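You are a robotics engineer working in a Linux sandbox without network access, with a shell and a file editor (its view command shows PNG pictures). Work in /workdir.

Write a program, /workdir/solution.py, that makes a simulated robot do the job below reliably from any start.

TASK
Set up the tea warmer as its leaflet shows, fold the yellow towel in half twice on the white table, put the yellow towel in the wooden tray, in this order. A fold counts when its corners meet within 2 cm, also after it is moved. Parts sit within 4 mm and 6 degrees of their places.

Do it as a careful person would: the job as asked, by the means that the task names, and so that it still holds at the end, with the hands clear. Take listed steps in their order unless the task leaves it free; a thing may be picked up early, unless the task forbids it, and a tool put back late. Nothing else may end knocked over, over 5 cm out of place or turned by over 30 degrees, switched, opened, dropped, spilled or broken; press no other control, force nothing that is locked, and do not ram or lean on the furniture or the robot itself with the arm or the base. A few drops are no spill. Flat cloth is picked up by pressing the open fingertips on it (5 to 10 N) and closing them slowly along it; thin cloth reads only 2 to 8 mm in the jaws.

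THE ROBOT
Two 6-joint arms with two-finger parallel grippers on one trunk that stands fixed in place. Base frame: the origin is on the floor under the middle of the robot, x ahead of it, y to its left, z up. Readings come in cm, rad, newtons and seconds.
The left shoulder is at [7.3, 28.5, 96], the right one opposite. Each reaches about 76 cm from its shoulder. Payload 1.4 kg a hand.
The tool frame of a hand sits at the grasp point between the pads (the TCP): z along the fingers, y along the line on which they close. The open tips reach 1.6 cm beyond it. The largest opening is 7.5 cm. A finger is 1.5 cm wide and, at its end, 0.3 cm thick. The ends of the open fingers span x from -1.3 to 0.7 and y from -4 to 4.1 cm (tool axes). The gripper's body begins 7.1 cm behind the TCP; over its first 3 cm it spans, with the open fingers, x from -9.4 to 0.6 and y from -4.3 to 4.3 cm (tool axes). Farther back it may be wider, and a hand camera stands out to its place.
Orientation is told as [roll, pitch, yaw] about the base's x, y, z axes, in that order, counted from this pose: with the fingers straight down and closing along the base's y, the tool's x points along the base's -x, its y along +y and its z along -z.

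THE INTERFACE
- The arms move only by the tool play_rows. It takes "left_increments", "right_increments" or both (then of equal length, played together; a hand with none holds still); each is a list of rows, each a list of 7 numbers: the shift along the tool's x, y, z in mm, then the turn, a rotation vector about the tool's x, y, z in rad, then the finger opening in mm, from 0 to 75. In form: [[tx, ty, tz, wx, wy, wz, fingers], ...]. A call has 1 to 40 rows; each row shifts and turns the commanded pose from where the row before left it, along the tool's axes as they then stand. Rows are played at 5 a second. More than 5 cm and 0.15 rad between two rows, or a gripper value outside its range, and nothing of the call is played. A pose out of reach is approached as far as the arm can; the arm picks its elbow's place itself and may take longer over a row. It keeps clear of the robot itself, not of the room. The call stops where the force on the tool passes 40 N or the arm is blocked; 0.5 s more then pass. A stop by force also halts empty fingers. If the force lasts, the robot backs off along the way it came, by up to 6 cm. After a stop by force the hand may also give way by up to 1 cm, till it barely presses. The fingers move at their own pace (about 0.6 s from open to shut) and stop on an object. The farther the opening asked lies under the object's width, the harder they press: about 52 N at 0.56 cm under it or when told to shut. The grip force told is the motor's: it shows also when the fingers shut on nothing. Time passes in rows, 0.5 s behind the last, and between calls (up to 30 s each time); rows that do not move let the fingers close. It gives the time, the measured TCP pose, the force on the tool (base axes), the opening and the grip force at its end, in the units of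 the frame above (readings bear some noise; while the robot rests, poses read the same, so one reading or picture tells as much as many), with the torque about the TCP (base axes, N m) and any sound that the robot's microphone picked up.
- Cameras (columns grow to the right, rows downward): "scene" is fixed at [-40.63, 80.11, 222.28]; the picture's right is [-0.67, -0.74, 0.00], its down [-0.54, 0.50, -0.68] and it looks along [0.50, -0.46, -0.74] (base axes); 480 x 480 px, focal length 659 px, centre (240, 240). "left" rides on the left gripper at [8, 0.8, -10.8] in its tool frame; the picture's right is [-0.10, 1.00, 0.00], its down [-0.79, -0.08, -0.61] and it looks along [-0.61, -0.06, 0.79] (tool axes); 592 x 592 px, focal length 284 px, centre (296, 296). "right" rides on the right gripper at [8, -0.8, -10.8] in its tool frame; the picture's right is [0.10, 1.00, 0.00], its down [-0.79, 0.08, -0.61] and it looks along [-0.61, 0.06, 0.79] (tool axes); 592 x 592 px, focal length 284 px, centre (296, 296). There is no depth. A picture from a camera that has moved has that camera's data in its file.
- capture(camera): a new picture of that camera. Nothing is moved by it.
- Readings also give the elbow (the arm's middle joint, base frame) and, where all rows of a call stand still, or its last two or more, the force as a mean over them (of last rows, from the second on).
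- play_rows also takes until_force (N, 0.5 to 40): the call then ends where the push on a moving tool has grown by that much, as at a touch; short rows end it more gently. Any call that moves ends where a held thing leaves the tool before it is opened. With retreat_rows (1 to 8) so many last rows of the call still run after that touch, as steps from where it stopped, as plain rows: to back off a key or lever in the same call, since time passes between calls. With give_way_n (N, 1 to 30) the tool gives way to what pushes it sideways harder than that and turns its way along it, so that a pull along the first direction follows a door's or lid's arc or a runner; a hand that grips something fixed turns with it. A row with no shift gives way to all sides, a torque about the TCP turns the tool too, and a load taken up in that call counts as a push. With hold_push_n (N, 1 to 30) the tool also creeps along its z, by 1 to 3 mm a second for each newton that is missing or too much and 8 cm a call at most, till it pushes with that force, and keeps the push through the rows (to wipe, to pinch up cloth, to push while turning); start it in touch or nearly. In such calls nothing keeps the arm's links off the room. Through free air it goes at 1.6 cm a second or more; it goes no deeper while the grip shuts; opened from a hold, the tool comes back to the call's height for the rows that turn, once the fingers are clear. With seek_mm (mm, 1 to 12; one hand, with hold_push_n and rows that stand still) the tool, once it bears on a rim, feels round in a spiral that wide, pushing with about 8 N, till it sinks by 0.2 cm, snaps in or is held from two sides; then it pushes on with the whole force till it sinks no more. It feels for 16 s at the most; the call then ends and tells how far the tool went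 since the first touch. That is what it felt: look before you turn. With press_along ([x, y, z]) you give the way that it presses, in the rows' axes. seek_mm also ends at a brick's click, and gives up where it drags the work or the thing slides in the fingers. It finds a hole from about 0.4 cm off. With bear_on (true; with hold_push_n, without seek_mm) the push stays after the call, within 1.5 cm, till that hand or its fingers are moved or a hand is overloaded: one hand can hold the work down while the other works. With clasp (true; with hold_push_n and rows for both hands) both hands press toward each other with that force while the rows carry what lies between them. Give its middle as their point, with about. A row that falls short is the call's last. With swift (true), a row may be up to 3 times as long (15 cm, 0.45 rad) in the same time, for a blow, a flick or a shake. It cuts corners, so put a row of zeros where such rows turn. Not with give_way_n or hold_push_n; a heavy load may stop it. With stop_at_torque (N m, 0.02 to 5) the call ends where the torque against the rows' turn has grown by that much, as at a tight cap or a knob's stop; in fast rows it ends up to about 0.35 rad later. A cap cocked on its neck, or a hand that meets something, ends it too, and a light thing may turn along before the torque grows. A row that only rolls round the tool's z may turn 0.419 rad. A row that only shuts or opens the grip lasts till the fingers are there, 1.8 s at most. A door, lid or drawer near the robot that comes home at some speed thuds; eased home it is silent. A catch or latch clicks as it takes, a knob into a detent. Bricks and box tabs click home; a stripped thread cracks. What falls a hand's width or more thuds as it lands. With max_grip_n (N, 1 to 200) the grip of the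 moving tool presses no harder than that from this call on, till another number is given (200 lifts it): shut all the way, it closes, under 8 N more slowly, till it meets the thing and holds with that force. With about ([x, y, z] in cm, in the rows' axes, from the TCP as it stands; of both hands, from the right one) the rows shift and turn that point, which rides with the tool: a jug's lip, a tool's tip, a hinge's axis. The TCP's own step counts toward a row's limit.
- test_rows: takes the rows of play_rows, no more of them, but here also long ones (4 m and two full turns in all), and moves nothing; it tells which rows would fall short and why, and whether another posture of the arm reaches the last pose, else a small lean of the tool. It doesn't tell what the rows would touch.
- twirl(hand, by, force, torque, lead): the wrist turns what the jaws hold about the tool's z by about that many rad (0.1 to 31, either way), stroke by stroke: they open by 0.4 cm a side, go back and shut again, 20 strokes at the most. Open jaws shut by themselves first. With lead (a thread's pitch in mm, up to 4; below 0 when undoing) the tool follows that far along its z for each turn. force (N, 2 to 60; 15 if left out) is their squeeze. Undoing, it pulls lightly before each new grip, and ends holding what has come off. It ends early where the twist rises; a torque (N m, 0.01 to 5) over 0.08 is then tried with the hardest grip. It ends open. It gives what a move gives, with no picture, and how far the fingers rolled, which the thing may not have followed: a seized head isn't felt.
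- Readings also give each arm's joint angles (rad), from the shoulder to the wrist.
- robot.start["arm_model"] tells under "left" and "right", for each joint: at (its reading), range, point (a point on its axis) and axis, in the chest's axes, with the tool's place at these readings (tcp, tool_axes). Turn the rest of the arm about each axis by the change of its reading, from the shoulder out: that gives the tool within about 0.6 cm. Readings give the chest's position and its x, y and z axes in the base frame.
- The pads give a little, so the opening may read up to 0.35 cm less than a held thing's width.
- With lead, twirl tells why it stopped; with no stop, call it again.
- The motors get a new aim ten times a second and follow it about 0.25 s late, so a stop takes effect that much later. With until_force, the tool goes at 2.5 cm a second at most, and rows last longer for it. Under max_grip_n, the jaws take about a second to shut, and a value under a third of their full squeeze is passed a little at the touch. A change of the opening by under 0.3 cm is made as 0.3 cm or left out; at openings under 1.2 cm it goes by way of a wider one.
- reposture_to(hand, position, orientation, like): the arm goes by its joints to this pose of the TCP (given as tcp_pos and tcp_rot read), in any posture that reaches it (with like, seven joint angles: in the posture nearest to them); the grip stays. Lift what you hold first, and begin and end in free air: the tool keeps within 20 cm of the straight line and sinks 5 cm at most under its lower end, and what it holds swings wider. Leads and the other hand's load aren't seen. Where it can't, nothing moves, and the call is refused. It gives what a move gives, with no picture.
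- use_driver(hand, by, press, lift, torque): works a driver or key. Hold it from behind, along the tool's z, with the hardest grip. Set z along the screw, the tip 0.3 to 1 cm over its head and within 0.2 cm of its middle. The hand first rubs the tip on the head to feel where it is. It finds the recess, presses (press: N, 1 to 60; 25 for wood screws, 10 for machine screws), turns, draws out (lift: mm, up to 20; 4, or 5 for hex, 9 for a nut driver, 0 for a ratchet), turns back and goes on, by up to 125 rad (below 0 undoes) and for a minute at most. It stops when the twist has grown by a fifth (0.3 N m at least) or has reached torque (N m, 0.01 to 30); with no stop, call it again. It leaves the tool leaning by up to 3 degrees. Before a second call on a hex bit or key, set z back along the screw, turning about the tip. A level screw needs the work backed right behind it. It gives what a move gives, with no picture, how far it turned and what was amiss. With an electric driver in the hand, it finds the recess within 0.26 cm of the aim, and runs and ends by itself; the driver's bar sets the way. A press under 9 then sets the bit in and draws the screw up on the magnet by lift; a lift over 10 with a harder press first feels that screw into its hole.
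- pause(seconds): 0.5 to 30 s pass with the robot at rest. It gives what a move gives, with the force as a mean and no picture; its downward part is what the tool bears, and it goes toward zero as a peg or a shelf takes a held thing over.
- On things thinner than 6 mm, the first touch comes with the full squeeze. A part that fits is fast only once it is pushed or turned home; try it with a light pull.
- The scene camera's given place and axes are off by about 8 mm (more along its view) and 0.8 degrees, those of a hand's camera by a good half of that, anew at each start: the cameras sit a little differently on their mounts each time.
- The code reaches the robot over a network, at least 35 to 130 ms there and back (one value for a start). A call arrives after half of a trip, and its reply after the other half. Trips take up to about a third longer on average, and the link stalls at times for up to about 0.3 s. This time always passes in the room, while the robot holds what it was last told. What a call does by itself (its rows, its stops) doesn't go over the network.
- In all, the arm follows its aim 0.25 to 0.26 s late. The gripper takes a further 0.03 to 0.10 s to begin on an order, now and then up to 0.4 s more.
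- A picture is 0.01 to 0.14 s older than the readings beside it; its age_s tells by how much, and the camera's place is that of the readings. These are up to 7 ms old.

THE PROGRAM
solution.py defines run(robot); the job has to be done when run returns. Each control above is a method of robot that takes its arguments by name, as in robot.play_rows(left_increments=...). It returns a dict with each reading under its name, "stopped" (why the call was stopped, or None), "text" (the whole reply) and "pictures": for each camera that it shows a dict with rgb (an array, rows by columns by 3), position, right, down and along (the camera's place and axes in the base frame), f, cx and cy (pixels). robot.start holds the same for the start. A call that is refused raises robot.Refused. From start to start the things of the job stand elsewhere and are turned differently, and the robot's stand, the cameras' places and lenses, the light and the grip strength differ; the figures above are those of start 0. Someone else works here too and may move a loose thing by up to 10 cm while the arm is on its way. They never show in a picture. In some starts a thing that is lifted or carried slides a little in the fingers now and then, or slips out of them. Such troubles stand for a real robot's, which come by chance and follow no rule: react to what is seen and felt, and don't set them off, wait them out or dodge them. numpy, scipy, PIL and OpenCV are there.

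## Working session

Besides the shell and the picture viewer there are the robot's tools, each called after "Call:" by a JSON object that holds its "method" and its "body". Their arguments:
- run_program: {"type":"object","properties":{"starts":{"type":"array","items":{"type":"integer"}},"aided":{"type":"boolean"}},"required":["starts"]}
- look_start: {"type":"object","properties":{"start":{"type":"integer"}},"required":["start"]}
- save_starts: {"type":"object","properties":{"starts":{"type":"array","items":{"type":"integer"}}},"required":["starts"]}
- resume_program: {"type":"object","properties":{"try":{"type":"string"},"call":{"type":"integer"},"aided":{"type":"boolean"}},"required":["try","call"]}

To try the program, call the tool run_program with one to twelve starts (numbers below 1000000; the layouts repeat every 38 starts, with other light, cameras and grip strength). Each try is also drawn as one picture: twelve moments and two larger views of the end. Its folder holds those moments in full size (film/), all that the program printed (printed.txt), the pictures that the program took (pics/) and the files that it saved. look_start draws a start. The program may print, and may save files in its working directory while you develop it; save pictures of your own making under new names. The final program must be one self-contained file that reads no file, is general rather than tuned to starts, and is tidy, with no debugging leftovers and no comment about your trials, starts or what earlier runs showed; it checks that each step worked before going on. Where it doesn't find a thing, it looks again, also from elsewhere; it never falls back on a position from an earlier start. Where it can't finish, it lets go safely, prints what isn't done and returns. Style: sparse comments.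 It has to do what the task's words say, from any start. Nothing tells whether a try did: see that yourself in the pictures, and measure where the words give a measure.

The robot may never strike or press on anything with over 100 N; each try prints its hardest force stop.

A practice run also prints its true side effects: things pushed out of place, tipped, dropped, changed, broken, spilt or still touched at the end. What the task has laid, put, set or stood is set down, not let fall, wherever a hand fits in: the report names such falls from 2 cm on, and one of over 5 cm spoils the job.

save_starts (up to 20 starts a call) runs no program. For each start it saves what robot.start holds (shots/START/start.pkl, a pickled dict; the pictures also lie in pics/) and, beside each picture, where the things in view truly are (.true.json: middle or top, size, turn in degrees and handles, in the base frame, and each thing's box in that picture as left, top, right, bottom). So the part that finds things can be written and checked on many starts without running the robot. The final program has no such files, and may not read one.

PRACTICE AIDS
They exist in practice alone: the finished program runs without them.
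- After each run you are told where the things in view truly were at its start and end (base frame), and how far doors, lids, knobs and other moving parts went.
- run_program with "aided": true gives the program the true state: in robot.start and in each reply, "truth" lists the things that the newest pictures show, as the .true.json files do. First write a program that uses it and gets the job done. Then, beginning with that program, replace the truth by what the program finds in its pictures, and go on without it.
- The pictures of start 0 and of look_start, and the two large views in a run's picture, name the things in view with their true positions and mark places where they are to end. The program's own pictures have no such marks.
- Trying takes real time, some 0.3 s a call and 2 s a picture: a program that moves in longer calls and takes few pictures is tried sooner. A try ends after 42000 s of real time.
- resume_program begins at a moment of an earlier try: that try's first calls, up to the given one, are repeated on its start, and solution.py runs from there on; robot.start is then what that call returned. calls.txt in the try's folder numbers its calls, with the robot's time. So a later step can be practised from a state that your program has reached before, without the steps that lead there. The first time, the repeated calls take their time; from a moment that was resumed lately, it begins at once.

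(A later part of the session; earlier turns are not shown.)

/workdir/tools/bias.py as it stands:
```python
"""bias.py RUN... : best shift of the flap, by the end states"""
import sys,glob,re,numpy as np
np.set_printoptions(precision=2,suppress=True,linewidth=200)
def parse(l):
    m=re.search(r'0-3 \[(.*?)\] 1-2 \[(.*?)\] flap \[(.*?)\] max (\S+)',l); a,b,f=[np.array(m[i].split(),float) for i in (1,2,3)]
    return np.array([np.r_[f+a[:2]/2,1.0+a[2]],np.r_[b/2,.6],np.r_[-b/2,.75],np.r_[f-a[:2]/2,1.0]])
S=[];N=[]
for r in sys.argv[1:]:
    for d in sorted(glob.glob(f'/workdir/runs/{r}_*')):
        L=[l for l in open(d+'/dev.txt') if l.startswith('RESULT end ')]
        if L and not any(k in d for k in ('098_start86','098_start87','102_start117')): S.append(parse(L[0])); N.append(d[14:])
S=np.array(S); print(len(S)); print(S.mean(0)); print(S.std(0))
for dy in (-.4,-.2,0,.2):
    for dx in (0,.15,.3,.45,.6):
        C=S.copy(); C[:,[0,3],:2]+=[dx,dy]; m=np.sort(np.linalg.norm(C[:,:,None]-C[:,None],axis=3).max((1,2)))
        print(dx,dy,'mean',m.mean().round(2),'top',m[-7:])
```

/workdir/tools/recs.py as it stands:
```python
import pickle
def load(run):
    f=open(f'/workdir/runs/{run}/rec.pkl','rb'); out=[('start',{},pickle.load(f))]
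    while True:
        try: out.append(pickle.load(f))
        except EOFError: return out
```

```bash
cd /workdir && cat src/f_cloth.py && sed -n 1,330p src/g_towel.py
```

```text
# ---------------------------------------------------------------- seeing the towel

MAP_ORIGIN, MAP_STEP, MAP_SHAPE = np.array([15.0, -45.0]), 0.15, (440, 720)
BY_OUTLINE = (('cloth', 1.0, 6.0), ('cloth', 0.25, 1.5))
BY_PATTERN = (('yellow', 0.2, 2.0), ('yellow', 0.05, 0.5))


def map_points(cells):
    return MAP_ORIGIN + np.asarray(cells) * MAP_STEP


def turned(points, degrees):
    return points @ turn(UP * np.radians(degrees))[:2, :2].T


def disc(radius):
    size = 2 * int(radius / MAP_STEP) + 1
    return cv2.getStructuringElement(cv2.MORPH_ELLIPSE, (size, size))


def morph(mask, operation, radius):
    return cv2.morphologyEx(mask.astype(np.uint8), operation, disc(radius)) > 0


def largest(mask):
    labels = ndimage.label(mask)[0]
    return mask & (labels == np.argmax(np.bincount(labels.ravel(), mask.ravel())))


def not_wood(image):
    r, g, b = cv2.split(image)
    return r - g - 0.55 * ((r + g) / 2 - b) < 0.025 * (r + g + b)


class Plan:
    """A picture laid on a level plane, rows along x and columns along y, with the towel marked."""

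    def __init__(self, view, free, z, brink):
        u, depth = view.project(np.insert(map_points(np.moveaxis(np.indices(MAP_SHAPE), 0, -1)), 2, z, axis=-1))
        self.seen = (depth > 1) & lookup(free, u, False)
        self.image = cv2.GaussianBlur(cv2.remap(view.image, (u - 0.5).astype(np.float32), None, cv2.INTER_LINEAR), (0, 0), 0.8)
        r, g, b = cv2.split(self.image)
        level = (r + g + b) / 3
        self.seen &= level > 0.2
        self.seen[:int((brink - MAP_ORIGIN[0]) / MAP_STEP)] = False
        yellow, red = (np.where(self.seen, v / (level + 0.05), 1).astype(np.float32) for v in ((r + g) / 2 - b, r - g))
        yellow, red = (v - cv2.erode(cv2.blur(v, (5, 5)), disc(2.2)) for v in (yellow, red))
        other = morph(self.seen & ((red > 0.55 * yellow + 0.08) | (g - r > 0.12 * level)), cv2.MORPH_OPEN, 0.2)
        yellow *= self.seen & ~morph(other, cv2.MORPH_DILATE, 0.4)
        crossings = morph(yellow > 0.36, cv2.MORPH_OPEN, 0.2)
        near = largest(morph(crossings, cv2.MORPH_DILATE, 2.2))
        stripes = morph(near & (yellow > 0.13), cv2.MORPH_OPEN, 0.2)
        self.cloth = largest(morph(morph(stripes, cv2.MORPH_CLOSE, 0.3), cv2.MORPH_CLOSE, 2.5))
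        self.yellow = yellow

    def at(self, mask, points):
        cells = np.round((points - MAP_ORIGIN) / MAP_STEP).astype(int)
        return mask[tuple(np.moveaxis(np.clip(cells, 0, np.array(MAP_SHAPE) - 1), -1, 0))]

    def edge(self, point, outward, half=2.0, span=7.0):
        """How far outward of the point the cloth ends; None where that is hidden."""
        steps = np.arange(-span, span, 0.1)
        lines = point + np.arange(-half, half + 0.1, 0.25)[:, None, None] * outward[::-1] * [1, -1] + steps[:, None] * outward
        cloth, seen = self.at(self.cloth, lines), self.at(self.seen, lines)
        last = len(steps) - 1 - cloth[:, ::-1].argmax(1)
        ends = [steps[j] for i, j in enumerate(last) if j < len(steps) - 6 and seen[i, max(j - 3, 0):j + 6].all()]
        return np.percentile(ends, 70) + 0.05 if len(ends) > 4 else None

    def box(self):
        """Near left, near right, far right and far left corner of the rectangle round the cloth."""
        box = cv2.boxPoints(cv2.minAreaRect(map_points(np.argwhere(self.cloth)).astype(np.float32)))
        return box[[np.argmax(box @ way) for way in ((-1, 1), (-1, -1), (1, -1), (1, 1))]].astype(float)

    def corner(self, corners, i, span=4.0):
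        """Corner i of a rough outline as the picture shows it; None where it is hidden."""
        point, axes = corners[i], unit(corners[i] - corners[[i - 1, i - 3]])
        for _ in range(2):
            beyond = [self.edge(point - 2.6 * other, outward, 2.0, span) for outward, other in (axes, axes[::-1])]
            if None in beyond:
                return None
            point = point + beyond @ axes
        return point

    def match(self, other, point, patch, guess, angle, stages):
        """Finds a patch round the point in another plan: the point's place there, the turn and the likeness."""
        patch = patch[self.at(self.seen, point + patch)]
        for layer, step, swing in stages:
            pattern, best = self.at(getattr(self, layer), point + patch), 0.0
            shifts = guess + step * np.array(list(product(range(-7, 8), repeat=2)))
            for trial in angle + swing * np.arange(-3, 4):
                points = shifts[:, None] + turned(patch, trial)
                seen = other.at(other.seen, points)
                count = seen.sum(1, keepdims=True)
                a, b = (seen * (v - (seen * v).sum(1, keepdims=True) / (count + 1e-9)) for v in (pattern, other.at(getattr(other, layer), points)))
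                likeness = (a * b).sum(1) / (norm(a, axis=1) * norm(b, axis=1) + 1e-9) * (count[:, 0] > 0.2 * len(patch))
                if likeness.max() > best:
                    guess, angle, best = shifts[likeness.argmax()], trial, likeness.max()
        return guess, angle, best


def grid(xs, ys, step):
    return np.array(list(product(np.arange(*xs, step), np.arange(*ys, step))))


# ---------------------------------------------------------------- the towel

TOWEL_SEARCH_POSES = [(42, 28, 101, 0, 20), (44, 16, 98, -25, 25), (38, 2, 98, -30, 15), (38, 34, 96, 25, 15),
                      (48, 40, 98, 10, 30), (30, 20, 100, 0, 0)]
WIDE, NARROW = 4.2, 1.8  # the stroke of the jaws that pushes up a ridge
JUT = 1.8  # how far the once folded towel has to jut over the tray's rim for a finger to get under it
HOLD = 10.4  # where that end is gripped, from its far corner
SCOOP_OPENING = 3.6
DROOP = ((1.2, 1.5, 1.8, 2.1, 2.5, 3.0, 4.0),  # for each length that juts over the rim: how far inside and how high it ends
         (0.3, 0.9, 1.5, 1.9, 2.1, 2.2, 3.2),
         (4.0, 3.5, 2.9, 2.2, 1.5, 0.8, 0.6))


def tip_pose(tip, *angles):
    return aim(tip - aim(0, *angles)[:3, :3] @ FINGERTIP, *angles)


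def sidelong(tip, yaw, lean, roll, opening=0.0):
    """Pose of a hand that is rolled toward its left, by the tip of the lower finger."""
    R = Rot.from_euler('yxz', [-lean, -roll, yaw], degrees=True).as_matrix() @ DOWNWARD
    return pose(tip - R @ (FINGERTIP + [0, opening and opening / 2 + 0.15, 0]), R)


def tip_of(arm):
    return apply(arm.pose, FINGERTIP)


def on_table(p, height=0.0):
    return np.r_[p[:2], TABLE + height]


def bearing_of(v):
    return np.degrees(np.arctan2(v[1], v[0]))


def leftward(v):
    return v[::-1] * [-1, 1]


def ordered(corners):
    return corners[[np.argmax(corners @ way) for way in ((-1, 1), (-1, -1), (1, -1), (1, 1))]]


def sides(C):
    """Depth and width of an outline."""
    return norm([C[3] + C[2] - C[1] - C[0], C[0] + C[3] - C[1] - C[2]], axis=1) / 2


class Sheet:
    """The towel as it was surveyed, and where it lies now."""

    def __init__(self, plan, corners, height):
        self.plan, self.height = plan, height
        self.origin = self.middle = corners.mean(0)
        self.outline, self.angle = corners - self.origin, 0.0

    def place(self, offsets):
        return self.middle + turned(offsets, self.angle)

    def follow(self, plan):
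        patch = grid(*np.ptp(self.outline, axis=0)[:, None] * [-0.5, 0.5] + [-4, 4], 0.7)
        middle, angle, likeness = self.plan.match(plan, self.origin, patch, self.middle, self.angle, BY_OUTLINE)
        log('RESULT located', middle.round(1), round(angle, 1), round(likeness, 2))
        if likeness > 0.75:
            self.middle, self.angle = middle, angle
        return likeness > 0.75

    def spot(self, plan, offset, guess, bearing):
        """Where the check pattern shows that point of the sheet to be."""
        patch = turned(grid((-3, 7), (-9, 9), 0.4), bearing)
        return self.plan.match(plan, self.origin + offset, patch, guess, self.angle, BY_PATTERN)[0]


class Towel:
    def __init__(self, worker):
        self.worker, self.world, self.tray = worker, worker.world, worker.things['tray']
        self.left, self.right = worker.arms
        self.corners = self.sheet = self.size = None
        self.brink = None  # nearer than this, cloth may hang over the table's edge
        self.roll = {arm: 0.0 for arm in worker.arms}

    # -- seeing

    def plan(self, arm, view, height, brink=None):
        hiding = [thing for thing in self.world.known() if thing.colour != 'white']
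        plan = Plan(view, self.world.rendering(view, arm, hiding)[1] == 0, TABLE + height, brink or self.brink or MAP_ORIGIN[0])
        debug_plan(self, plan)
        return plan

    def see(self, arm, height=0.15):
        view = self.worker.look(arm)
        if arm is self.left and (self.tray.pose is None or self.tray in view.lost and view.sizes[self.tray] > 60):
            self.world.find(view, arm, self.tray, (25, 0), (78, 68))
        return self.plan(arm, view, height)

    def find(self):
        arm, largest_area = self.left, 0
        for distance, yaw in ((42, -45), (34, -20)):
            self.worker.travel(arm, self.worker.viewpoint(arm, self.worker.things['warmer'].pose[:3, 3] + 7 * UP, distance, yaw))
            self.worker.look(arm)
        for count, (x, y, z, yaw, lean) in enumerate(TOWEL_SEARCH_POSES):
            if count >= 4 and self.tray.pose is not None and self.corners is not None:
                return
            self.worker.travel(arm, aim((x, y, z), yaw, lean))
            plan = self.see(arm)
            arm.opening = 0.0
            if plan.cloth.sum() > max(largest_area, 3000):
                self.corners, largest_area = plan.box(), plan.cloth.sum()
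        if self.tray.pose is None or self.corners is None:
            raise Failed('cannot find the ' + ('tray' if self.tray.pose is None else 'towel'))

    def survey(self, height=0.15, tries=3):
        """Measures the towel's outline from above."""
        arm = self.left
        arm.opening = 0.0
        for yaw in (0, -20, 20)[:tries]:
            self.worker.travel(arm, self.worker.overview(arm, np.insert(self.corners, 2, TABLE, axis=1), yaw))
            plan = self.see(arm, height)
            if plan.cloth.sum() < 3000:
                self.find()
                continue
            self.corners = plan.box()
            corners = [plan.corner(self.corners, i) for i in range(4)]
            if all(corner is not None for corner in corners):
                self.corners = np.array(corners)
                debug_corners(self, 'survey')
                return plan
        debug_corners(self, 'rough')
        return plan

    def locate(self, arm):
        sheet, arm.opening = self.sheet, 0.0
        for distance, yaw in ((32, -45), (38, -20), (38, -70)):
            self.worker.travel(arm, self.worker.viewpoint(arm, on_table(sheet.middle + [2, 0]), distance, yaw * arm.sign))
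            if sheet.follow(self.see(arm, sheet.height)):
                return
        raise Moved

    # -- handling

    def lean_for(self, arm, point, yaw, least=0):
        """The least lean with which the fingertips get there."""
        leans = np.arange(least, 41, 4)
        room = arm.room([tip_pose(on_table(point, 1), yaw, lean) for lean in leans])
        return leans[np.argmax(np.r_[room[:-1], 1] > 0.08)]

    def hand_at(self, arm, point, height, yaw, least=0):
        return arm.within_reach([tip_pose(on_table(point, height), yaw, self.lean_for(arm, point, yaw, least))], FINGERTIP)[0]

    def press(self, arm, at, force):
        self.worker.move(arm, raised(at, 2.2), 2.5)
        self.worker.settle(arm, raised(at, 0.9), 0.15, 0.4, 3)
        self.bear(arm, force)

    def bear(self, arm, force):
        """Presses down with both fingertips."""
        worker, options = self.worker, dict(hold_push_n=force, press_along=(-arm.pose[2, :3]).tolist())
        worker.jaws(arm, *[arm.opening] * 10, **options)
        slopes = [arm.pose[2, 1]]  # dev
        for _ in range(2):  # the push rolls the soft wrist, and one fingertip would not bear
            slope = arm.pose[2, 1] - np.radians(self.roll[arm])
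            if abs(slope) > 0.004:
                level = nudged(arm.reading @ pose(FINGERTIP), np.r_[0, 0, 0, np.cross(UP, arm.pose[:3, 1]) * slope]) @ pose(-FINGERTIP)
                worker.play({arm: rows_between(arm.reading, [level] * 2, [arm.opening] * 2, [2, 3])}, **options)
                slopes.append(arm.pose[2, 1])  # dev
        log('   press', arm.side, self.worker.robot.n, tip_of(arm).round(1), 'slope', np.degrees(slopes).round(1), arm.force[2])

    def ease(self, arms, height=0.2):
        """The arms are soft: this takes the push off till the fingertips are just clear."""
        clear = {arm: arm.pose[2, 3] + height for arm in arms}
        for _ in range(10):
            low = [arm for arm in arms if arm.pose[2, 3] < clear[arm]]
            if not low:
                return
            self.worker.follow({arm: [raised(arm.pose, max(0.35, arm.force[2] / 4 - 1))] for arm in low}, 1.0)

    def slide_jaws(self, arms, opening, pace=3, drift=np.zeros(3)):
        """Sets the jaws slowly, while the hand shifts by the drift for each cm that they close."""
        for _ in range(3):
            count, rows = max(int(pace * max(abs(arm.width - opening) for arm in arms)), 1), {}
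            for arm in arms:
                arm.opening, widths = opening, np.r_[np.linspace(arm.width, opening, count + 1), [opening] * 3]
                steps = np.outer(-np.diff(widths), drift @ arm.pose[:3, :3])
                rows[arm] = (10 * np.c_[steps, 0 * steps, widths[1:]]).tolist()
            if not self.worker.play(rows, max_grip_n=200):
                return

    def carry(self, paths, speed):
        self.worker.follow({arm: arm.within_reach(path, FINGERTIP) for arm, path in paths.items()}, speed)
        debug_hang(self, list(paths))

    def nearer_hand(self):
        """Chooses a hand for the middle of the towel, and parks the other."""
        arm, other = sorted(self.worker.arms, key=lambda arm: norm(self.sheet.middle - arm.points[0, :2]) - 2 * arm.sign)
        self.worker.park(other)
        return arm

    def shove(self, arm, point, shift, swing=0.0):
        """Presses the open fingertips on the towel at that point, and moves and turns them."""
        worker, arm.opening, yaw = self.worker, 7.0, arm.bearing(point) - swing / 2
        lean = max(self.lean_for(arm, point, yaw), self.lean_for(arm, point + shift, yaw + swing))
        start = self.hand_at(arm, point, self.sheet.height, yaw, lean)
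        worker.travel(arm, raised(start, 4))
        self.press(arm, start, 4 + abs(swing) / 16)
        tip, move = arm.pose @ pose(FINGERTIP), np.r_[shift * 1.1, 0, 0, 0, np.radians(swing)]
        self.carry({arm: [nudged(tip, move * s) @ pose(-FINGERTIP) for s in (0.25, 0.5, 0.75, 1)]}, 1.0)
        worker.lift(arm, 6)

    def slide(self, arm, goal, angle, near=2.0, straight=7.0):
        """Slides and turns the towel on the table."""
        sheet = self.sheet
        for _ in range(6):
            if norm(goal - sheet.middle) < near and abs(angle - sheet.angle) < straight:
                return
            shift, swing = goal - sheet.middle, np.clip(1.1 * (angle - sheet.angle), -60, 60)
            self.shove(arm, sheet.middle + shift * (0.8 if abs(swing) < 10 else 0), shift, swing)
            sheet.middle, sheet.angle = sheet.middle + shift, sheet.angle + swing * 0.72
            self.locate(arm)
            result(self, 'slid %d' % swing)

    def smooth_out(self):
        """Pulls the far half of the towel away from a ridge across its middle."""
        sheet, arm = self.sheet, self.nearer_hand()
        self.shove(arm, sheet.middle + [4, 0], np.array([5.5, 0]))
        sheet.middle = sheet.middle + [3, 0]
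        self.locate(arm)
        if arm is self.right:
            self.worker.park(arm)
        log('RESULT   flattened', (truth_of(self)[0][[3, 2], 0] - truth_of(self)[0][[0, 1], 0]).round(1), round(truth_of(self)[1]['top_z'] - 74, 1))

    def lay(self, grips, way, length, end):
        """Trails the hanging cloth down that way, taut between the hands, whose middle ends at that place."""
        tilt, starts = np.radians(35) * np.cross(UP, np.r_[way, 0]), {arm: T @ pose(FINGERTIP) for arm, T in grips.items()}
        here, floors = np.mean([T[:2, 3] for T in starts.values()], axis=0), {self.left: self.tray.height, self.right: 0}

        def hand(arm, share, height):
            shift = end - way * 1.2 * length * (1 - share) - here + 0.4 * unit(starts[arm][:2, 3] - here)
            return nudged(starts[arm], np.r_[shift, height + floors[arm] * share, tilt * share]) @ pose(-FINGERTIP)

        self.carry({arm: [shifted(hand(arm, 0, length + 5.5), np.r_[-3 * way, 0])] for arm in grips}, 1.8)
        angles = np.radians((0, 20, 40, 55, 70, 90))
        self.carry({arm: [hand(arm, np.sin(a), 1.0 + (length - 0.5) * np.cos(a)) for a in angles] for arm in grips}, 1.0)

    def let_go(self, arms, forward, sweep, opening):
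        """Opens the fingers and brushes the ridge over as they leave."""
        self.slide_jaws(arms, opening, 1)
        steps = np.c_[np.outer((sweep - 1, sweep, sweep + 1), forward), (0.3, 1.3, 5.0)]
        for arm in arms:
            clear = arm.pose[2, 3] + 4
            self.carry({arm: [shifted(arm.pose, step) for step in steps]}, 1.0)
            if arm.pose[2, 3] < clear:
                self.worker.lift(arm, 5)

    def press_on(self, arm, offset, bearing, bias):
        """Presses the open fingertips on either side of a point of the sheet."""
        sheet, arm.opening = self.sheet, WIDE
        self.worker.travel(arm, self.hand_at(arm, sheet.place(offset), 9, bearing + sheet.angle))
        plan, before = self.see(arm, sheet.height), sheet.middle
        if not sheet.follow(plan) or norm(sheet.middle - before) > 3:
            raise Moved
        point = sheet.spot(plan, offset, sheet.place(offset), bearing)
        self.worker.move(arm, self.hand_at(arm, point, 3, bearing + sheet.angle))
        point = sheet.spot(self.glance(arm)[0], offset, point, bearing)
        self.press(arm, self.hand_at(arm, point + bias, sheet.height, bearing + sheet.angle), 9)
        return point

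    def glance(self, arm):
        return self.plan(arm, self.worker.picture(arm), self.sheet.height), tip_of(arm)[:2]

    def lopsided(self, arm, before, point):
        """How much more cloth has come in since an earlier glance under the finger along the tool's y than under the other."""
        plan, tip = self.glance(arm)
        amounts = []
        for outward in np.outer((1, -1), unit(arm.pose[:2, 1])):
            place = before.match(plan, point, turned(grid((3.5, 10), (-4, 4), 0.3), bearing_of(outward)), tip, 0, BY_PATTERN)[0]
            amounts.append((tip - place) @ outward)
        log('RESULT fed', arm.side, round(self.roll[arm], 1), np.array(amounts))
        return amounts[0] - amounts[1]

    def seat(self, arm, offset, bearing):
        """Presses on the sheet, till the place is right and a short stroke of the jaws shows that both fingertips bear."""
        gain, last, bias = 1.0, 0.0, np.zeros(2)
        for _ in range(8):
            point = self.press_on(arm, offset, bearing, bias)
            plan, tip = self.glance(arm)
            miss = self.sheet.spot(plan, offset, point, bearing) - tip
            log('RESULT miss', arm.side, miss, bias)
            if abs(miss @ arm.pose[:2, 1]) > 0.3:
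                bias = np.clip(bias + 0.7 * miss, -1, 1)
            else:
                self.slide_jaws([arm], WIDE - 0.9)
                slip = np.clip(self.lopsided(arm, plan, tip) / 0.9, -1, 1)
                if abs(slip) < 0.4:
                    return plan, tip
                self.slide_jaws([arm], WIDE)
                gain *= 0.6 if slip * last < 0 else 1
                self.roll[arm], last = self.roll[arm] + gain * slip, slip
            self.worker.lift(arm, 6)
        raise Failed('cannot get a hold on the towel')

    def gather(self, offsets, bearing):
        """Pushes up a ridge between two points of the sheet, and grips it at both; false if that came out uneven."""
        arms = list(offsets)
        before = {arm: self.seat(arm, offsets[arm], bearing - 90 * arm.sign) for arm in arms}
        self.slide_jaws(arms, NARROW)
        slips = {arm: self.lopsided(arm, *before[arm]) for arm in arms}
        self.ease(arms, 0.6)
        if max(map(abs, slips.values())) < 0.7:
            self.slide_jaws(arms, 0.0)
            self.carry({arm: [raised(arm.pose, 2)] for arm in arms}, 1.0)
            misfits = [self.uneven(arm, self.sheet.place(offsets[arm]) - self.sheet.middle) for arm in arms]
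            C = truth_of(self)[0]  # dev
            log('RESULT held', [arm.width for arm in arms], 'seen', np.round(misfits, 1), 'true', np.round([2 * tip_of(arms[0])[0] - C[0, 0] - C[3, 0], 2 * tip_of(arms[1])[0] - C[1, 0] - C[2, 0]], 1), 'span', (C[[3, 2], 0] - C[[0, 1], 0]).round(1), 'y', (C[[0, 1], 1] - C[[3, 2], 1]).round(1))
            if max(misfits) < 1.0 and min(arm.width for arm in arms) > 0.12 and not debug_again(self):
                return True
            self.carry({arm: [raised(arm.pose, -1.5)] for arm in arms}, 1.0)
        self.slide_jaws(arms, WIDE, 1)
        for arm in arms:
            self.roll[arm] += 0.3 * slips[arm]
            self.worker.lift(arm, 6)
        return False

    def uneven(self, arm, outward):
        """How much farther the gathered towel reaches on one side of the fingers than on the other."""
        plan, tip = self.plan(arm, self.worker.picture(arm), 0.15, MAP_ORIGIN[0]), tip_of(arm)[:2]
        outward, length = unit(outward), self.size[0] / 2 - 2.5
        near, far = (plan.edge(tip - 1.5 * outward + length * way, way, span=4.5) for way in np.outer((1, -1), arm.sign * leftward(outward)))
        log('RESULT ends', near, far)
```

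```bash
cd /workdir && cat tools/drift.py; python tools/drift.py 112 | head -40; for s in 211 213; do awk '/== step infuser/,/! pot shifted/' runs/112_start$s/dev.txt | awk '/gripped/,0' | grep -v capture | cut -c1-150 | head -42; done
```

```text
"""drift.py RUN... : corner spread after turning and at the end"""
import sys,glob,re,numpy as np
np.set_printoptions(precision=2,suppress=True,linewidth=200)
rows=[]
def parse(l):
    m=re.search(r'0-3 \[(.*?)\] 1-2 \[(.*?)\] flap \[(.*?)\] max (\S+)',l); a,b,f=[np.array(m[i].split(),float) for i in (1,2,3)]
    return np.r_[a[:2],b[:2],f,float(m[4])]
for r in sys.argv[1:]:
    for d in sorted(glob.glob(f'/workdir/runs/{r}_*')):
        L={k:l for l in open(d+'/dev.txt') for k in ('fold2','turned','end ','taken #') if l.startswith('RESULT '+k)}
        if 'end ' not in L: continue
        w=[l.split()[-1] for l in open(d+'/dev.txt') if re.match(r'RESULT taken [\d.]+$',l)][-1]
        a,b=parse(L['turned']),parse(L['end ']); rows.append(np.r_[a,b-a])
        print(d[14:].replace('_start','/'),'turned',a,'change',b-a,'end',b[-1],'w',w)
rows=np.array(rows); print('mean',rows.mean(0)); print('sd  ',rows.std(0))
112/207 turned [ 0.   -0.2   0.7   0.1  -0.05 -0.75  1.3 ] change [ 0.2  -0.9   0.   -0.2   0.1  -0.15  0.4 ] end 1.7 w 0.29
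112/208 turned [-0.2  -0.2   0.5   0.1  -0.15 -0.15  1.  ] change [ 0.4  -0.9   0.1  -0.2   0.35 -0.35  0.3 ] end 1.3 w 0.25
112/209 turned [-0.3   0.1   0.6   0.   -0.05 -0.45  1.  ] change [ 0.1   0.    0.2  -0.1   0.05  0.15  0.  ] end 1.0 w 0.22
112/210 turned [-0.6  -0.3   0.6  -0.2  -0.5  -0.15  1.3 ] change [ 0.2  -0.4   0.   -0.1  -0.2   0.75  0.1 ] end 1.4 w 0.25
112/211 turned [-0.1   0.    0.8  -0.1  -0.45  0.35  1.3 ] change [-0.1   0.5   0.   -0.1   0.05  0.2   0.2 ] end 1.5 w 0.29
112/212 turned [-0.2  -0.4   0.6   0.1   0.2  -0.35  0.9 ] change [ 0.4 -0.7  0.  -0.1  0.2 -0.1  0.5] end 1.4 w 0.26
112/213 turned [-0.1   0.3   0.8   0.   -0.35 -0.05  1.1 ] change [ 0.2   0.    0.1  -0.1   0.45 -0.35 -0.1 ] end 1.0 w 0.27
112/214 turned [-0.3  0.2  0.9  0.   0.1 -0.   0.9] change [-0.1   0.7   0.1  -0.2  -0.1   0.45  0.6 ] end 1.5 w 0.2
112/215 turned [-0.3  -0.1   0.7  -0.2   0.3  -0.05  0.9 ] change [ 0.1  -0.5   0.1   0.    0.    0.45  0.1 ] end 1.0 w 0.26
112/216 turned [-0.3  0.3  0.7  0.1 -0.4  0.   1.2] change [ 0.1   0.1   0.2  -0.3  -0.05  0.2   0.2 ] end 1.4 w 0.26
112/217 turned [-0.4 -0.1  0.8 -0.3  0.1  0.1  0.9] change [ 0.1  -0.6   0.   -0.1   0.05  0.05  0.  ] end 0.9 w 0.33
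112/218 turned [-0.1  0.1  0.7  0.1  0.2 -0.9  1.2] change [ 0.2  0.   0.  -0.2  0.1  0.   0.1] end 1.3 w 0.25
mean [-0.24 -0.03  0.7  -0.03 -0.09 -0.2   1.08  0.15 -0.23  0.07 -0.14  0.08  0.11  0.2 ]
sd   [0.16 0.22 0.11 0.14 0.27 0.34 0.16 0.15 0.5  0.07 0.08 0.17 0.32 0.2 ]
   gripped 6.19
     met warme:1.00/56 teapo:0.63/136 infus:0.96/85  
  #143 t164 r n4 [ 42.4  -44.33  82.12] [ -4.  -4. -47.] F [0.0, -0.8, -1.0] w 6.19 16.2    1.8s
     met warme:1.00/42 teapo:0.65/150 infus:0.97/143  
  #145 t169 r n17 [ 43.65 -34.24  96.85] [-1. -4. -7.] F [-3.1, 0.5, -2.2] w 6.19 16.5    5.4s
   travel right [ 43.73 -34.43  97.  ] -10 height 97.0 miss [-0.02  0.11 -0.  ]
     met warme:0.71/28 teapo:0.94/174 infus:0.96/159  
  #147 t171 r n2 [ 43.6  -34.11  95.82] [-1. -4. -7.] F [2.9, 0.1, 1.3] w 6.19 16.2    1.4s
     met warme:0.70/30 teapo:0.92/174 infus:0.92/159  
   hover [-0.02  0.06  6.9   0.    0.47]
  #149 t172 r n2 [ 43.61 -34.12  95.14] [-1. -5. -7.] F [0.5, -0.7, -0.5] w 6.19 16.2    1.6s
     met warme:0.67/33 teapo:0.84/169 infus:0.96/159  
   hover [0.03 0.04 6.24 0.   0.16]
  #151 t175 r n6 [ 43.52 -34.17  93.73] [-1. -5. -7.] F [3.0, -0.2, 0.1] w 6.19 16.4 {'until_force': 7}   3.0s
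     met warme:0.73/33 teapo:0.92/202 infus:0.93/160  
  #153 t177 r n6 [ 43.62 -34.33  92.32] [-1. -5. -7.] F [2.7, -0.3, 0.1] w 6.19 16.0 {'until_force': 7}   2.4s
     wide warmer 0.37 0.64
     met teapo:0.93/204 infus:0.88/161 lost ['warmer']
  #155 t179 r n6 [ 43.64 -34.26  90.67] [-1. -4. -7.] F [1.9, -1.5, -0.2] w 6.19 16.7 {'until_force': 7}   2.5s
     wide warmer 0.31 0.62
     met teapo:0.92/212 infus:0.83/155 lost ['warmer']
  #157 t182 r n6 [ 43.48 -34.33  89.66] [-1. -5. -7.] F [0.7, -0.4, 0.2] w 6.19 15.9 {'until_force': 7} stopped in row 6 (right hand): the force on th
     wide warmer 0.24 0.59
     met teapo:0.88/179 infus:0.83/162 lost ['warmer']
  #159 t183 r n3 [ 43.55 -34.27  89.68] [-1. -4. -7.] F [-0.9, -1.5, 2.6] w 6.19 16.1 {'until_force': 7}   2.1s
     wide warmer 0.24 0.61
     met teapo:0.91/172 infus:0.82/163 lost ['warmer']
   down [-0.18 -0.1   0.72  0.    0.36] drop 0.1 stopped in row 6 (right hand): the force on the tool changed by as much as was asked; the commanded p
  #161 t185 r n2 [ 43.59 -34.3   89.68] [-1. -4. -7.] F [-0.4, 0.6, 0.0] w 6.98 0.1    2.0s
  #162 t187 r n10 [ 43.57 -34.17  99.13] [-1. -4. -7.] F [-2.1, 0.6, -0.6] w 6.98 0.1    1.7s
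     met warme:0.81/27 teapo:0.94/143 infus:0.96/141  
   PLACED infuser [-0.32 -0.25  0.22  0.    0.1 ]
     met warme:0.82/28 teapo:0.94/140 infus:0.96/140  
   PLACED teapot [-0.47 -0.03 -0.01  1.08  0.29]
  #165 t190 r n6 [ 46.29 -34.08  95.84] [ 0. -4.  3.] F [2.1, -0.6, 1.5] w 6.98 0.2    1.3s
   travel right [ 46.28 -34.26  96.25] 0 height 99.4 miss [0.04 0.07 0.19]
     met teapo:0.87/184 infus:1.00/191  
   PLACED teapot [-0.48 -0.03 -0.    1.07  0.3 ]
  #167 t192 r n9 [ 45.93 -35.12  95.98] [ -3.  -4. -27.] F [-3.3, 0.5, -2.2] w 6.98 0.0    1.7s
   travel right [ 46.03 -35.72  96.25] -30 height 96.3 miss [-0.06 -0.2   0.16]
     met teapo:0.91/197 infus:0.98/178  
   PLACED teapot [-0.46 -0.07 -0.    0.78  0.3 ]
   gripped 6.21
     met warme:0.85/61 teapo:0.81/138 lid:0.68/28 infus:0.92/78  
  #145 t163 r n4 [ 47.76 -46.12  82.57] [  1. -12. -51.] F [-2.9, 0.5, -0.8] w 6.21 16.0    2.2s
     met warme:0.83/48 teapo:0.73/160 lid:0.63/41 infus:0.92/131  
  #147 t168 r n17 [ 49.16 -34.78  97.22] [  0. -13. -12.] F [3.4, -0.3, 0.9] w 6.21 16.1    5.4s
   travel right [ 48.99 -34.48  96.78] -10 height 96.8 miss [-0.08  0.2  -0.22]
     wide warmer 0.4 0.62
     met teapo:0.93/169 infus:0.96/160 lost ['warmer', 'grate']
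  #149 t169 r n2 [ 49.02 -34.46  95.85] [  1. -13. -11.] F [2.8, -0.8, 0.6] w 6.21 16.0    1.6s
     met warme:0.48/56 grate:0.50/8 teapo:0.92/169 infus:0.98/159  
   hover [-0.01  0.    6.82  0.    0.21]
  #151 t170 r n2 [ 49.07 -34.44  95.11] [  1. -13. -11.] F [-4.5, 0.6, -1.1] w 6.21 15.5    1.4s
     wide warmer 0.45 0.47
     met grate:0.50/8 teapo:0.91/158 infus:0.99/160 lost ['warmer']
   hover [0.03 0.04 6.12 0.   0.32]
  #153 t173 r n6 [ 49.11 -34.57  93.63] [  1. -13. -11.] F [1.7, 0.2, -0.1] w 6.21 15.8 {'until_force': 7}   3.0s
     met warme:0.52/64 grate:0.60/10 teapo:0.95/180 infus:0.97/159  
  #155 t175 r n7 [ 49.02 -34.52  91.64] [  1. -13. -11.] F [-0.5, -0.2, -1.5] w 6.21 16.0 {'until_force': 7}   2.5s
     met warme:0.56/71 grate:0.64/11 teapo:0.92/193 infus:0.87/159  
  #157 t178 r n6 [ 49.07 -34.69  90.25] [  1. -14. -11.] F [3.2, -1.4, 0.7] w 6.21 15.9 {'until_force': 7}   2.7s
     met warme:0.56/78 grate:0.62/8 teapo:0.91/194 infus:0.77/154  
   down [ 0.11 -0.06  1.09  0.    0.75] drop 0.9 None
  #159 t179 r n2 [ 49.05 -34.71  90.32] [  1. -13. -11.] F [-0.4, -0.3, 0.3] w 7.02 0.0    1.4s
  #160 t181 r n9 [ 49.08 -34.6   99.35] [  1. -14. -11.] F [-1.9, -0.4, -1.5] w 7.02 0.1    1.6s
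     wide warmer 0.36 0.4
     met teapo:0.96/126 infus:0.99/140 lost ['warmer']
   PLACED infuser [-0.01 -0.04  0.26  0.    0.18]
     wide warmer 0.4 0.79
     met warme:0.85/27 grate:0.82/11 teapo:0.96/135 infus:0.99/140  
   PLACED teapot [-0.47 -0.08 -0.03  1.27  0.51]
  #163 t184 r n6 [ 52.35 -34.19  95.58] [  1. -13.  -1.] F [1.3, -0.4, 0.6] w 7.02 0.0    1.5s
   travel right [ 52.42 -34.09  95.67] 0 height 99.3 miss [0.07 0.04 0.18]
     met grate:1.00/9 teapo:0.89/163 infus:0.99/187  
   PLACED teapot [-0.5  -0.07 -0.03  1.16  0.51]
  #165 t187 r n9 [ 52.4  -35.79  95.83] [  2. -13. -31.] F [-0.5, 0.1, -0.5] w 7.02 0.1    1.7s
   travel right [ 52.21 -35.84  95.67] -30 height 95.7 miss [-0.12 -0.2   0.04]
     met teapo:0.92/187 infus:0.97/188  
   PLACED teapot [-0.49 -0.12 -0.03  1.02  0.52]
! pot shifted
```

```bash
cd /workdir && cat > tools/tr.py <<'EOF'
"""tr.py RUN from to names... : true offsets from the warmer at each call"""
import sys,numpy as np
sys.path.insert(0,'/workdir/tools')
from recs import load
rec=load(sys.argv[1]); a,b=map(int,sys.argv[2:4]); W=None
for i,r in enumerate(rec[:b+1]):
    T={t['name']:t for t in r[2].get('truth') or []}
    if 'green tea warmer' in T: W=np.array(T['green tea warmer']['centre'])
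    if i>=a and T and r[0]=='capture':
        out=[]
        for n,t in T.items():
            if any(n.endswith(k) for k in sys.argv[4:]):
                d=np.array(t['centre'])-W
                if n=='green teapot': d[:2]-=.18*np.array([np.cos(np.radians(t['yaw'])),np.sin(np.radians(t['yaw']))])
                out.append(f"{n.split()[-1]} {d.round(2)} y{t['yaw']} t{t['tilt']}")
        print(i,' | '.join(out))
EOF
python tools/tr.py 112_start211 146 168 teapot infuser; python tools/tr.py 112_start213 148 168 teapot infuser; python - <<'EOF'
import cv2,numpy as np
ims=[cv2.imread(f'/workdir/runs/112_start{s}/ov_{k:03d}.jpg') for s,k in ((211,152),(211,163),(211,166),(213,152),(213,162),(213,164))]
print([i is not None for i in ims])
if all(i is not None for i in ims): cv2.imwrite('/workdir/view/m.png',np.vstack([np.hstack(ims[:3]),np.hstack(ims[3:])]))
EOF
```

```text
146 teapot [-0.07  0.03  7.3 ] y-134.0 t0 | infuser [ 0.  -0.2 16.6] y-51.0 t0
148 teapot [-0.07  0.03  7.3 ] y-134.0 t0 | infuser [-0.1 -0.1 15.6] y-51.0 t0
150 teapot [-0.07  0.03  7.3 ] y-134.0 t0 | infuser [ 0.  -0.1 15. ] y-51.0 t1
152 teapot [-0.07  0.03  7.3 ] y-134.0 t0 | infuser [-0.1 -0.1 13.5] y-51.0 t1
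154 teapot [-0.07  0.03  7.3 ] y-134.0 t0 | infuser [-0.1 -0.1 12. ] y-51.0 t1
156 teapot [-0.07  0.03  7.3 ] y-134.0 t0 | infuser [ 0.  -0.2 10.5] y-51.0 t0
158 teapot [-0.07  0.03  7.3 ] y-134.0 t0 | infuser [-0.1 -0.2  9.5] y-51.0 t1
160 teapot [-0.07  0.03  7.3 ] y-134.0 t0 | infuser [-0.1 -0.2  9.5] y-51.0 t0
163 teapot [-0.07  0.03  7.3 ] y-134.0 t0 | infuser [-0.2 -0.3  8.9] y-51.0 t0
164 teapot [-0.07  0.03  7.3 ] y-134.0 t0 | infuser [-0.2 -0.3  8.9] y-51.0 t0
166 teapot [-0.07  0.03  7.3 ] y-134.0 t0 | infuser [-0.2 -0.3  8.9] y-51.0 t0
168 teapot [-0.07  0.03  7.3 ] y-134.0 t0 | infuser [-0.2 -0.3  8.9] y-51.0 t0
148 teapot [0.03 0.03 7.3 ] y-134.0 t0 | infuser [ 0.2 -0.3 16.8] y-51.0 t0
150 teapot [0.03 0.03 7.3 ] y-134.0 t0 | infuser [ 0.1  0.  15.4] y-51.0 t0
152 teapot [0.03 0.03 7.3 ] y-134.0 t0 | infuser [ 0.1  0.  14.8] y-51.0 t0
154 teapot [0.03 0.03 7.3 ] y-134.0 t0 | infuser [ 0.1  0.1 13.2] y-51.0 t0
156 teapot [0.03 0.03 7.3 ] y-134.0 t0 | infuser [ 0.   0.  11.3] y-51.0 t0
158 teapot [0.03 0.03 7.3 ] y-134.0 t0 | infuser [ 0.1 -0.1  9.8] y-51.0 t1
161 teapot [0.03 0.03 7.3 ] y-134.0 t0 | infuser [0.  0.  8.9] y-51.0 t0
162 teapot [0.03 0.03 7.3 ] y-134.0 t0 | infuser [0.  0.  8.9] y-51.0 t0
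164 teapot [0.03 0.03 7.3 ] y-134.0 t0 | infuser [0.  0.  8.9] y-51.0 t0
166 teapot [0.03 0.03 7.3 ] y-134.0 t0 | infuser [0.  0.  8.9] y-51.0 t0
168 teapot [0.03 0.03 7.3 ] y-134.0 t0 | infuser [0.  0.  8.9] y-51.0 t0
[True, True, True, True, True, True]
```

View /workdir/view/m.png

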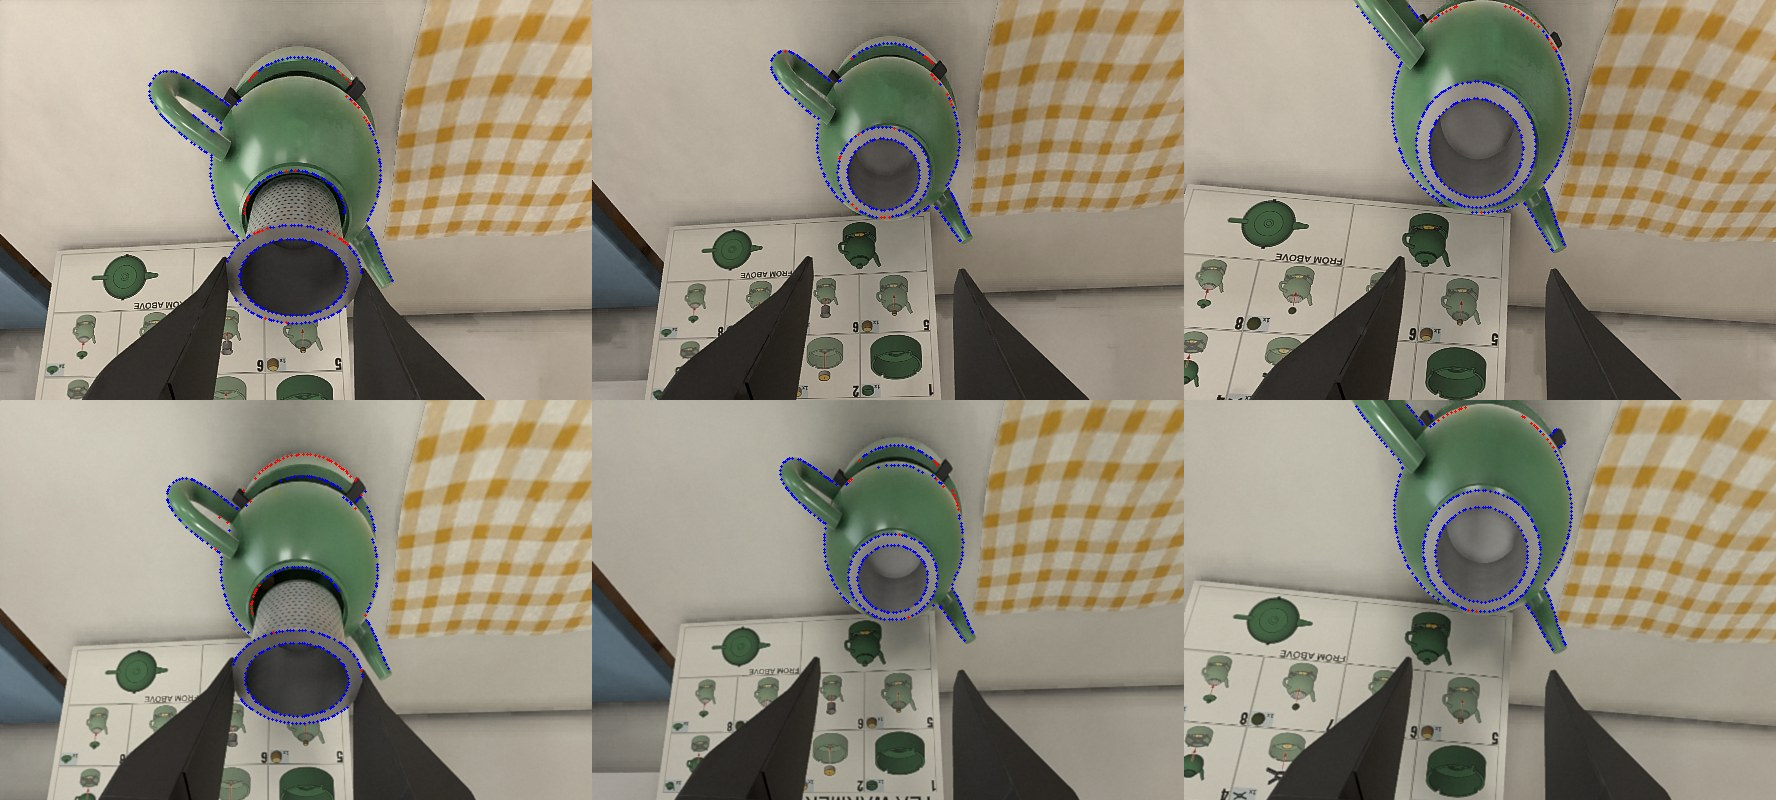

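```bash
cd /workdir && for d in runs/09[78]_* runs/10[23]_* runs/11[012]_*; do awk -v d=${d#runs/} '/== step/{s=$3} /STATE/{s="after"} /pot shifted/{s="reseat"} /wide (warmer|grate|tealight)/{ if ($4>0.65 && s!="tealight" && s!="") printf "%s %s %s %s>%s; ", d, s, $2, $3, $4}' $d/dev.txt; done | sed 's/_start/\//g'; echo; cat tools/seats.py; python tools/seats.py 112; python tools/bias.py 112
```

```text
097/44 infuser warmer 0.38>1.0; 097/44 ball warmer 0.34>0.92; 097/74 lid warmer 0.44>0.68; 097/93 infuser warmer 0.41>0.91; 097/93 ball grate 0.4>0.78; 097/93 ball warmer 0.1>0.7; 098/88 infuser warmer 0.32>0.86; 098/88 lid warmer 0.4>0.67; 102/129 infuser warmer 0.43>0.72; 102/129 lid warmer 0.0>1.0; 102/135 grate grate 0.06>0.92; 102/135 infuser warmer 0.31>0.66; 102/135 lid warmer 0.25>0.67; 103/129 infuser warmer 0.38>0.74; 103/129 ball warmer 0.06>0.66; 103/129 lid warmer 0.44>0.68; 103/138 infuser warmer 0.38>0.67; 103/138 ball warmer 0.13>0.88; 103/147 infuser warmer 0.43>0.88; 103/153 ball warmer 0.06>0.85; 103/159 infuser warmer 0.4>0.8; 103/159 ball warmer 0.02>0.77; 110/203 reseat warmer 0.2>1.0; 110/203 reseat warmer 0.1>0.96; 112/213 infuser warmer 0.4>0.79; 
import sys,re,glob,numpy as np
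def vec(s): return np.array([float(x) for x in re.findall(r'-?\d+\.?\d*',s)])
def tr(line,k):
    m=re.search(k+r':(-?[\d.]+),(-?[\d.]+),(-?[\d.]+)',line); return None if not m else np.array([float(x) for x in m.groups()])[:2]
for run in sys.argv[1:]:
    rows=[]
    for d in sorted(glob.glob(f'runs/{run}_*')):
        L=open(d+'/dev.txt').read().split('\n'); step=None; D={}
        for l in L:
            if l.startswith('== step'): step=l.split()[-1]
            if l.startswith('STATE'): step=None
            if step is None: continue
            s=l.strip()
            if s.startswith('hover'): D[step,'hover']=vec(s[s.index('['):s.index(']')])[:2]
            if s.startswith('down'): D[step,'down']=vec(s[s.index('['):s.index(']')])[:3]
            if s.startswith('PLACED '+step): D[step,'placed']=vec(s[s.index('['):s.index(']')])[:2]
            if s.startswith('TRUTH'):
                D[step,'truth']=l
        if ('lid','truth') not in D: continue
        T=D['lid','truth']
        r=np.r_[tr(T,'teapo'),D['infuser','hover'],D['infuser','down'],D['infuser','placed'],tr(D['infuser','truth'],'infus'),tr(T,'infus'),D['lid','down'][:2],D['lid','placed'],tr(T,'lid')]
        rows.append(r)
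        f=lambda v:' '.join('%5.2f'%x for x in v)
        print(d[5:],'pot',f(r[:2]),'|inf hov',f(r[2:4]),'dn',f(r[4:7]),'pl',f(r[7:9]),'T',f(r[9:11]),'T2',f(r[11:13]),'|lid dn',f(r[13:15]),'pl',f(r[15:17]),'T',f(r[17:19]))
    r=np.mean(rows,0); print('mean       ','pot',f(r[:2]),'|inf hov',f(r[2:4]),'dn',f(r[4:7]),'pl',f(r[7:9]),'T',f(r[9:11]),'T2',f(r[11:13]),'|lid dn',f(r[13:15]),'pl',f(r[15:17]),'T',f(r[17:19]))
112_start207 pot  0.00  0.00 |inf hov  0.04  0.06 dn  0.30  0.03  0.67 pl  0.25  0.03 T  0.20  0.00 T2  0.00  0.10 |lid dn  0.17  0.06 pl -0.01  0.12 T  0.00  0.10
112_start208 pot  0.00  0.00 |inf hov  0.06 -0.00 dn  0.17 -0.01  0.95 pl  0.09  0.13 T -0.10  0.10 T2 -0.10  0.10 |lid dn  0.08  0.01 pl  0.17  0.12 T  0.10  0.10
112_start209 pot  0.00  0.00 |inf hov  0.11  0.01 dn  0.15  0.00  0.71 pl -0.06 -0.08 T -0.10 -0.10 T2 -0.10 -0.10 |lid dn  0.06  0.01 pl -0.08  0.02 T -0.10  0.10
112_start210 pot  0.10  0.10 |inf hov  0.13  0.05 dn  0.15  0.12  0.95 pl -0.15  0.08 T -0.10  0.10 T2  0.00  0.00 |lid dn -0.10 -0.03 pl -0.09 -0.04 T -0.10  0.00
112_start211 pot  0.00  0.20 |inf hov -0.08  0.02 dn  0.11  0.25  0.24 pl -0.32 -0.25 T -0.10 -0.20 T2  0.10  0.10 |lid dn -0.02  0.10 pl -0.04  0.16 T  0.00  0.10
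112_start212 pot  0.20  0.20 |inf hov  0.09  0.09 dn  0.20  0.03  1.01 pl -0.02  0.03 T  0.00  0.10 T2  0.00  0.10 |lid dn  0.05 -0.06 pl -0.09 -0.06 T -0.10  0.00
112_start213 pot  0.10  0.20 |inf hov -0.11  0.18 dn  0.00  0.13  0.08 pl -0.01 -0.04 T  0.10  0.20 T2  0.10  0.20 |lid dn -0.11  0.05 pl -0.07  0.06 T  0.00  0.10
112_start214 pot  0.00  0.00 |inf hov  0.01  0.02 dn  0.31  0.10  0.56 pl  0.20  0.09 T  0.10  0.10 T2  0.10  0.00 |lid dn  0.10 -0.08 pl  0.17 -0.06 T  0.10  0.00
112_start215 pot  0.00  0.10 |inf hov  0.02 -0.03 dn  0.09  0.04  0.72 pl  0.06  0.06 T  0.10  0.10 T2  0.10  0.00 |lid dn -0.07 -0.15 pl -0.03 -0.15 T  0.00 -0.10
112_start216 pot  0.20  0.00 |inf hov -0.02  0.05 dn  0.14  0.08  1.38 pl -0.16 -0.02 T -0.20  0.00 T2  0.10  0.00 |lid dn -0.08 -0.03 pl -0.01 -0.05 T  0.00  0.00
112_start217 pot  0.10  0.20 |inf hov  0.03 -0.03 dn  0.03  0.04  0.89 pl  0.04 -0.09 T  0.10 -0.10 T2  0.10 -0.10 |lid dn -0.05 -0.06 pl  0.04 -0.01 T  0.00  0.00
112_start218 pot  0.10  0.10 |inf hov  0.01  0.03 dn  0.18  0.14  1.06 pl  0.05  0.07 T  0.00  0.10 T2  0.00  0.10 |lid dn  0.06 -0.04 pl  0.08 -0.03 T  0.00  0.00
mean        pot  0.07  0.09 |inf hov  0.02  0.04 dn  0.15  0.08  0.77 pl -0.00  0.00 T  0.00  0.03 T2  0.03  0.04 |lid dn  0.01 -0.02 pl  0.00  0.01 T -0.01  0.03
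12
[[-0.05 -0.22  1.28]
 [ 0.38 -0.08  0.6 ]
 [-0.38  0.08  0.75]
 [ 0.04  0.03  1.  ]]
[[0.4  0.72 0.07]
 [0.06 0.05 0.  ]
 [0.06 0.05 0.  ]
 [0.28 0.51 0.  ]]
0 -0.4 mean 1.33 top [1.22 1.24 1.39 1.58 1.68 1.7  2.04]
0.15 -0.4 mean 1.35 top [1.14 1.22 1.26 1.65 1.74 1.78 2.08]
0.3 -0.4 mean 1.39 top [1.15 1.16 1.31 1.73 1.81 1.86 2.13]
0.45 -0.4 mean 1.44 top [1.28 1.29 1.42 1.82 1.89 1.96 2.19]
0.6 -0.4 mean 1.51 top [1.42 1.44 1.53 1.92 1.97 2.05 2.26]
0 -0.2 mean 1.27 top [1.26 1.34 1.4  1.42 1.5  1.54 1.86]
0.15 -0.2 mean 1.28 top [1.14 1.24 1.28 1.49 1.57 1.63 1.9 ]
0.3 -0.2 mean 1.32 top [1.16 1.2  1.22 1.59 1.64 1.72 1.96]
0.45 -0.2 mean 1.38 top [1.21 1.33 1.34 1.68 1.73 1.82 2.02]
0.6 -0.2 mean 1.46 top [1.36 1.45 1.48 1.79 1.83 1.92 2.1 ]
0 0 mean 1.25 top [1.32 1.32 1.33 1.39 1.45 1.45 1.67]
0.15 0 mean 1.26 top [1.25 1.34 1.35 1.36 1.41 1.48 1.72]
0.3 0 mean 1.3 top [1.27 1.28 1.29 1.45 1.49 1.59 1.79]
0.45 0 mean 1.36 top [1.23 1.27 1.41 1.56 1.59 1.69 1.86]
0.6 0 mean 1.44 top [1.36 1.4  1.54 1.67 1.69 1.81 1.94]
0 0.2 mean 1.25 top [1.17 1.26 1.41 1.48 1.5  1.58 1.58]
0.15 0.2 mean 1.27 top [1.27 1.3  1.36 1.41 1.5  1.51 1.55]
0.3 0.2 mean 1.31 top [1.35 1.36 1.38 1.44 1.45 1.47 1.62]
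0.45 0.2 mean 1.37 top [1.38 1.4  1.45 1.45 1.5  1.58 1.7 ]
0.6 0.2 mean 1.45 top [1.39 1.42 1.57 1.58 1.63 1.7  1.79]
```

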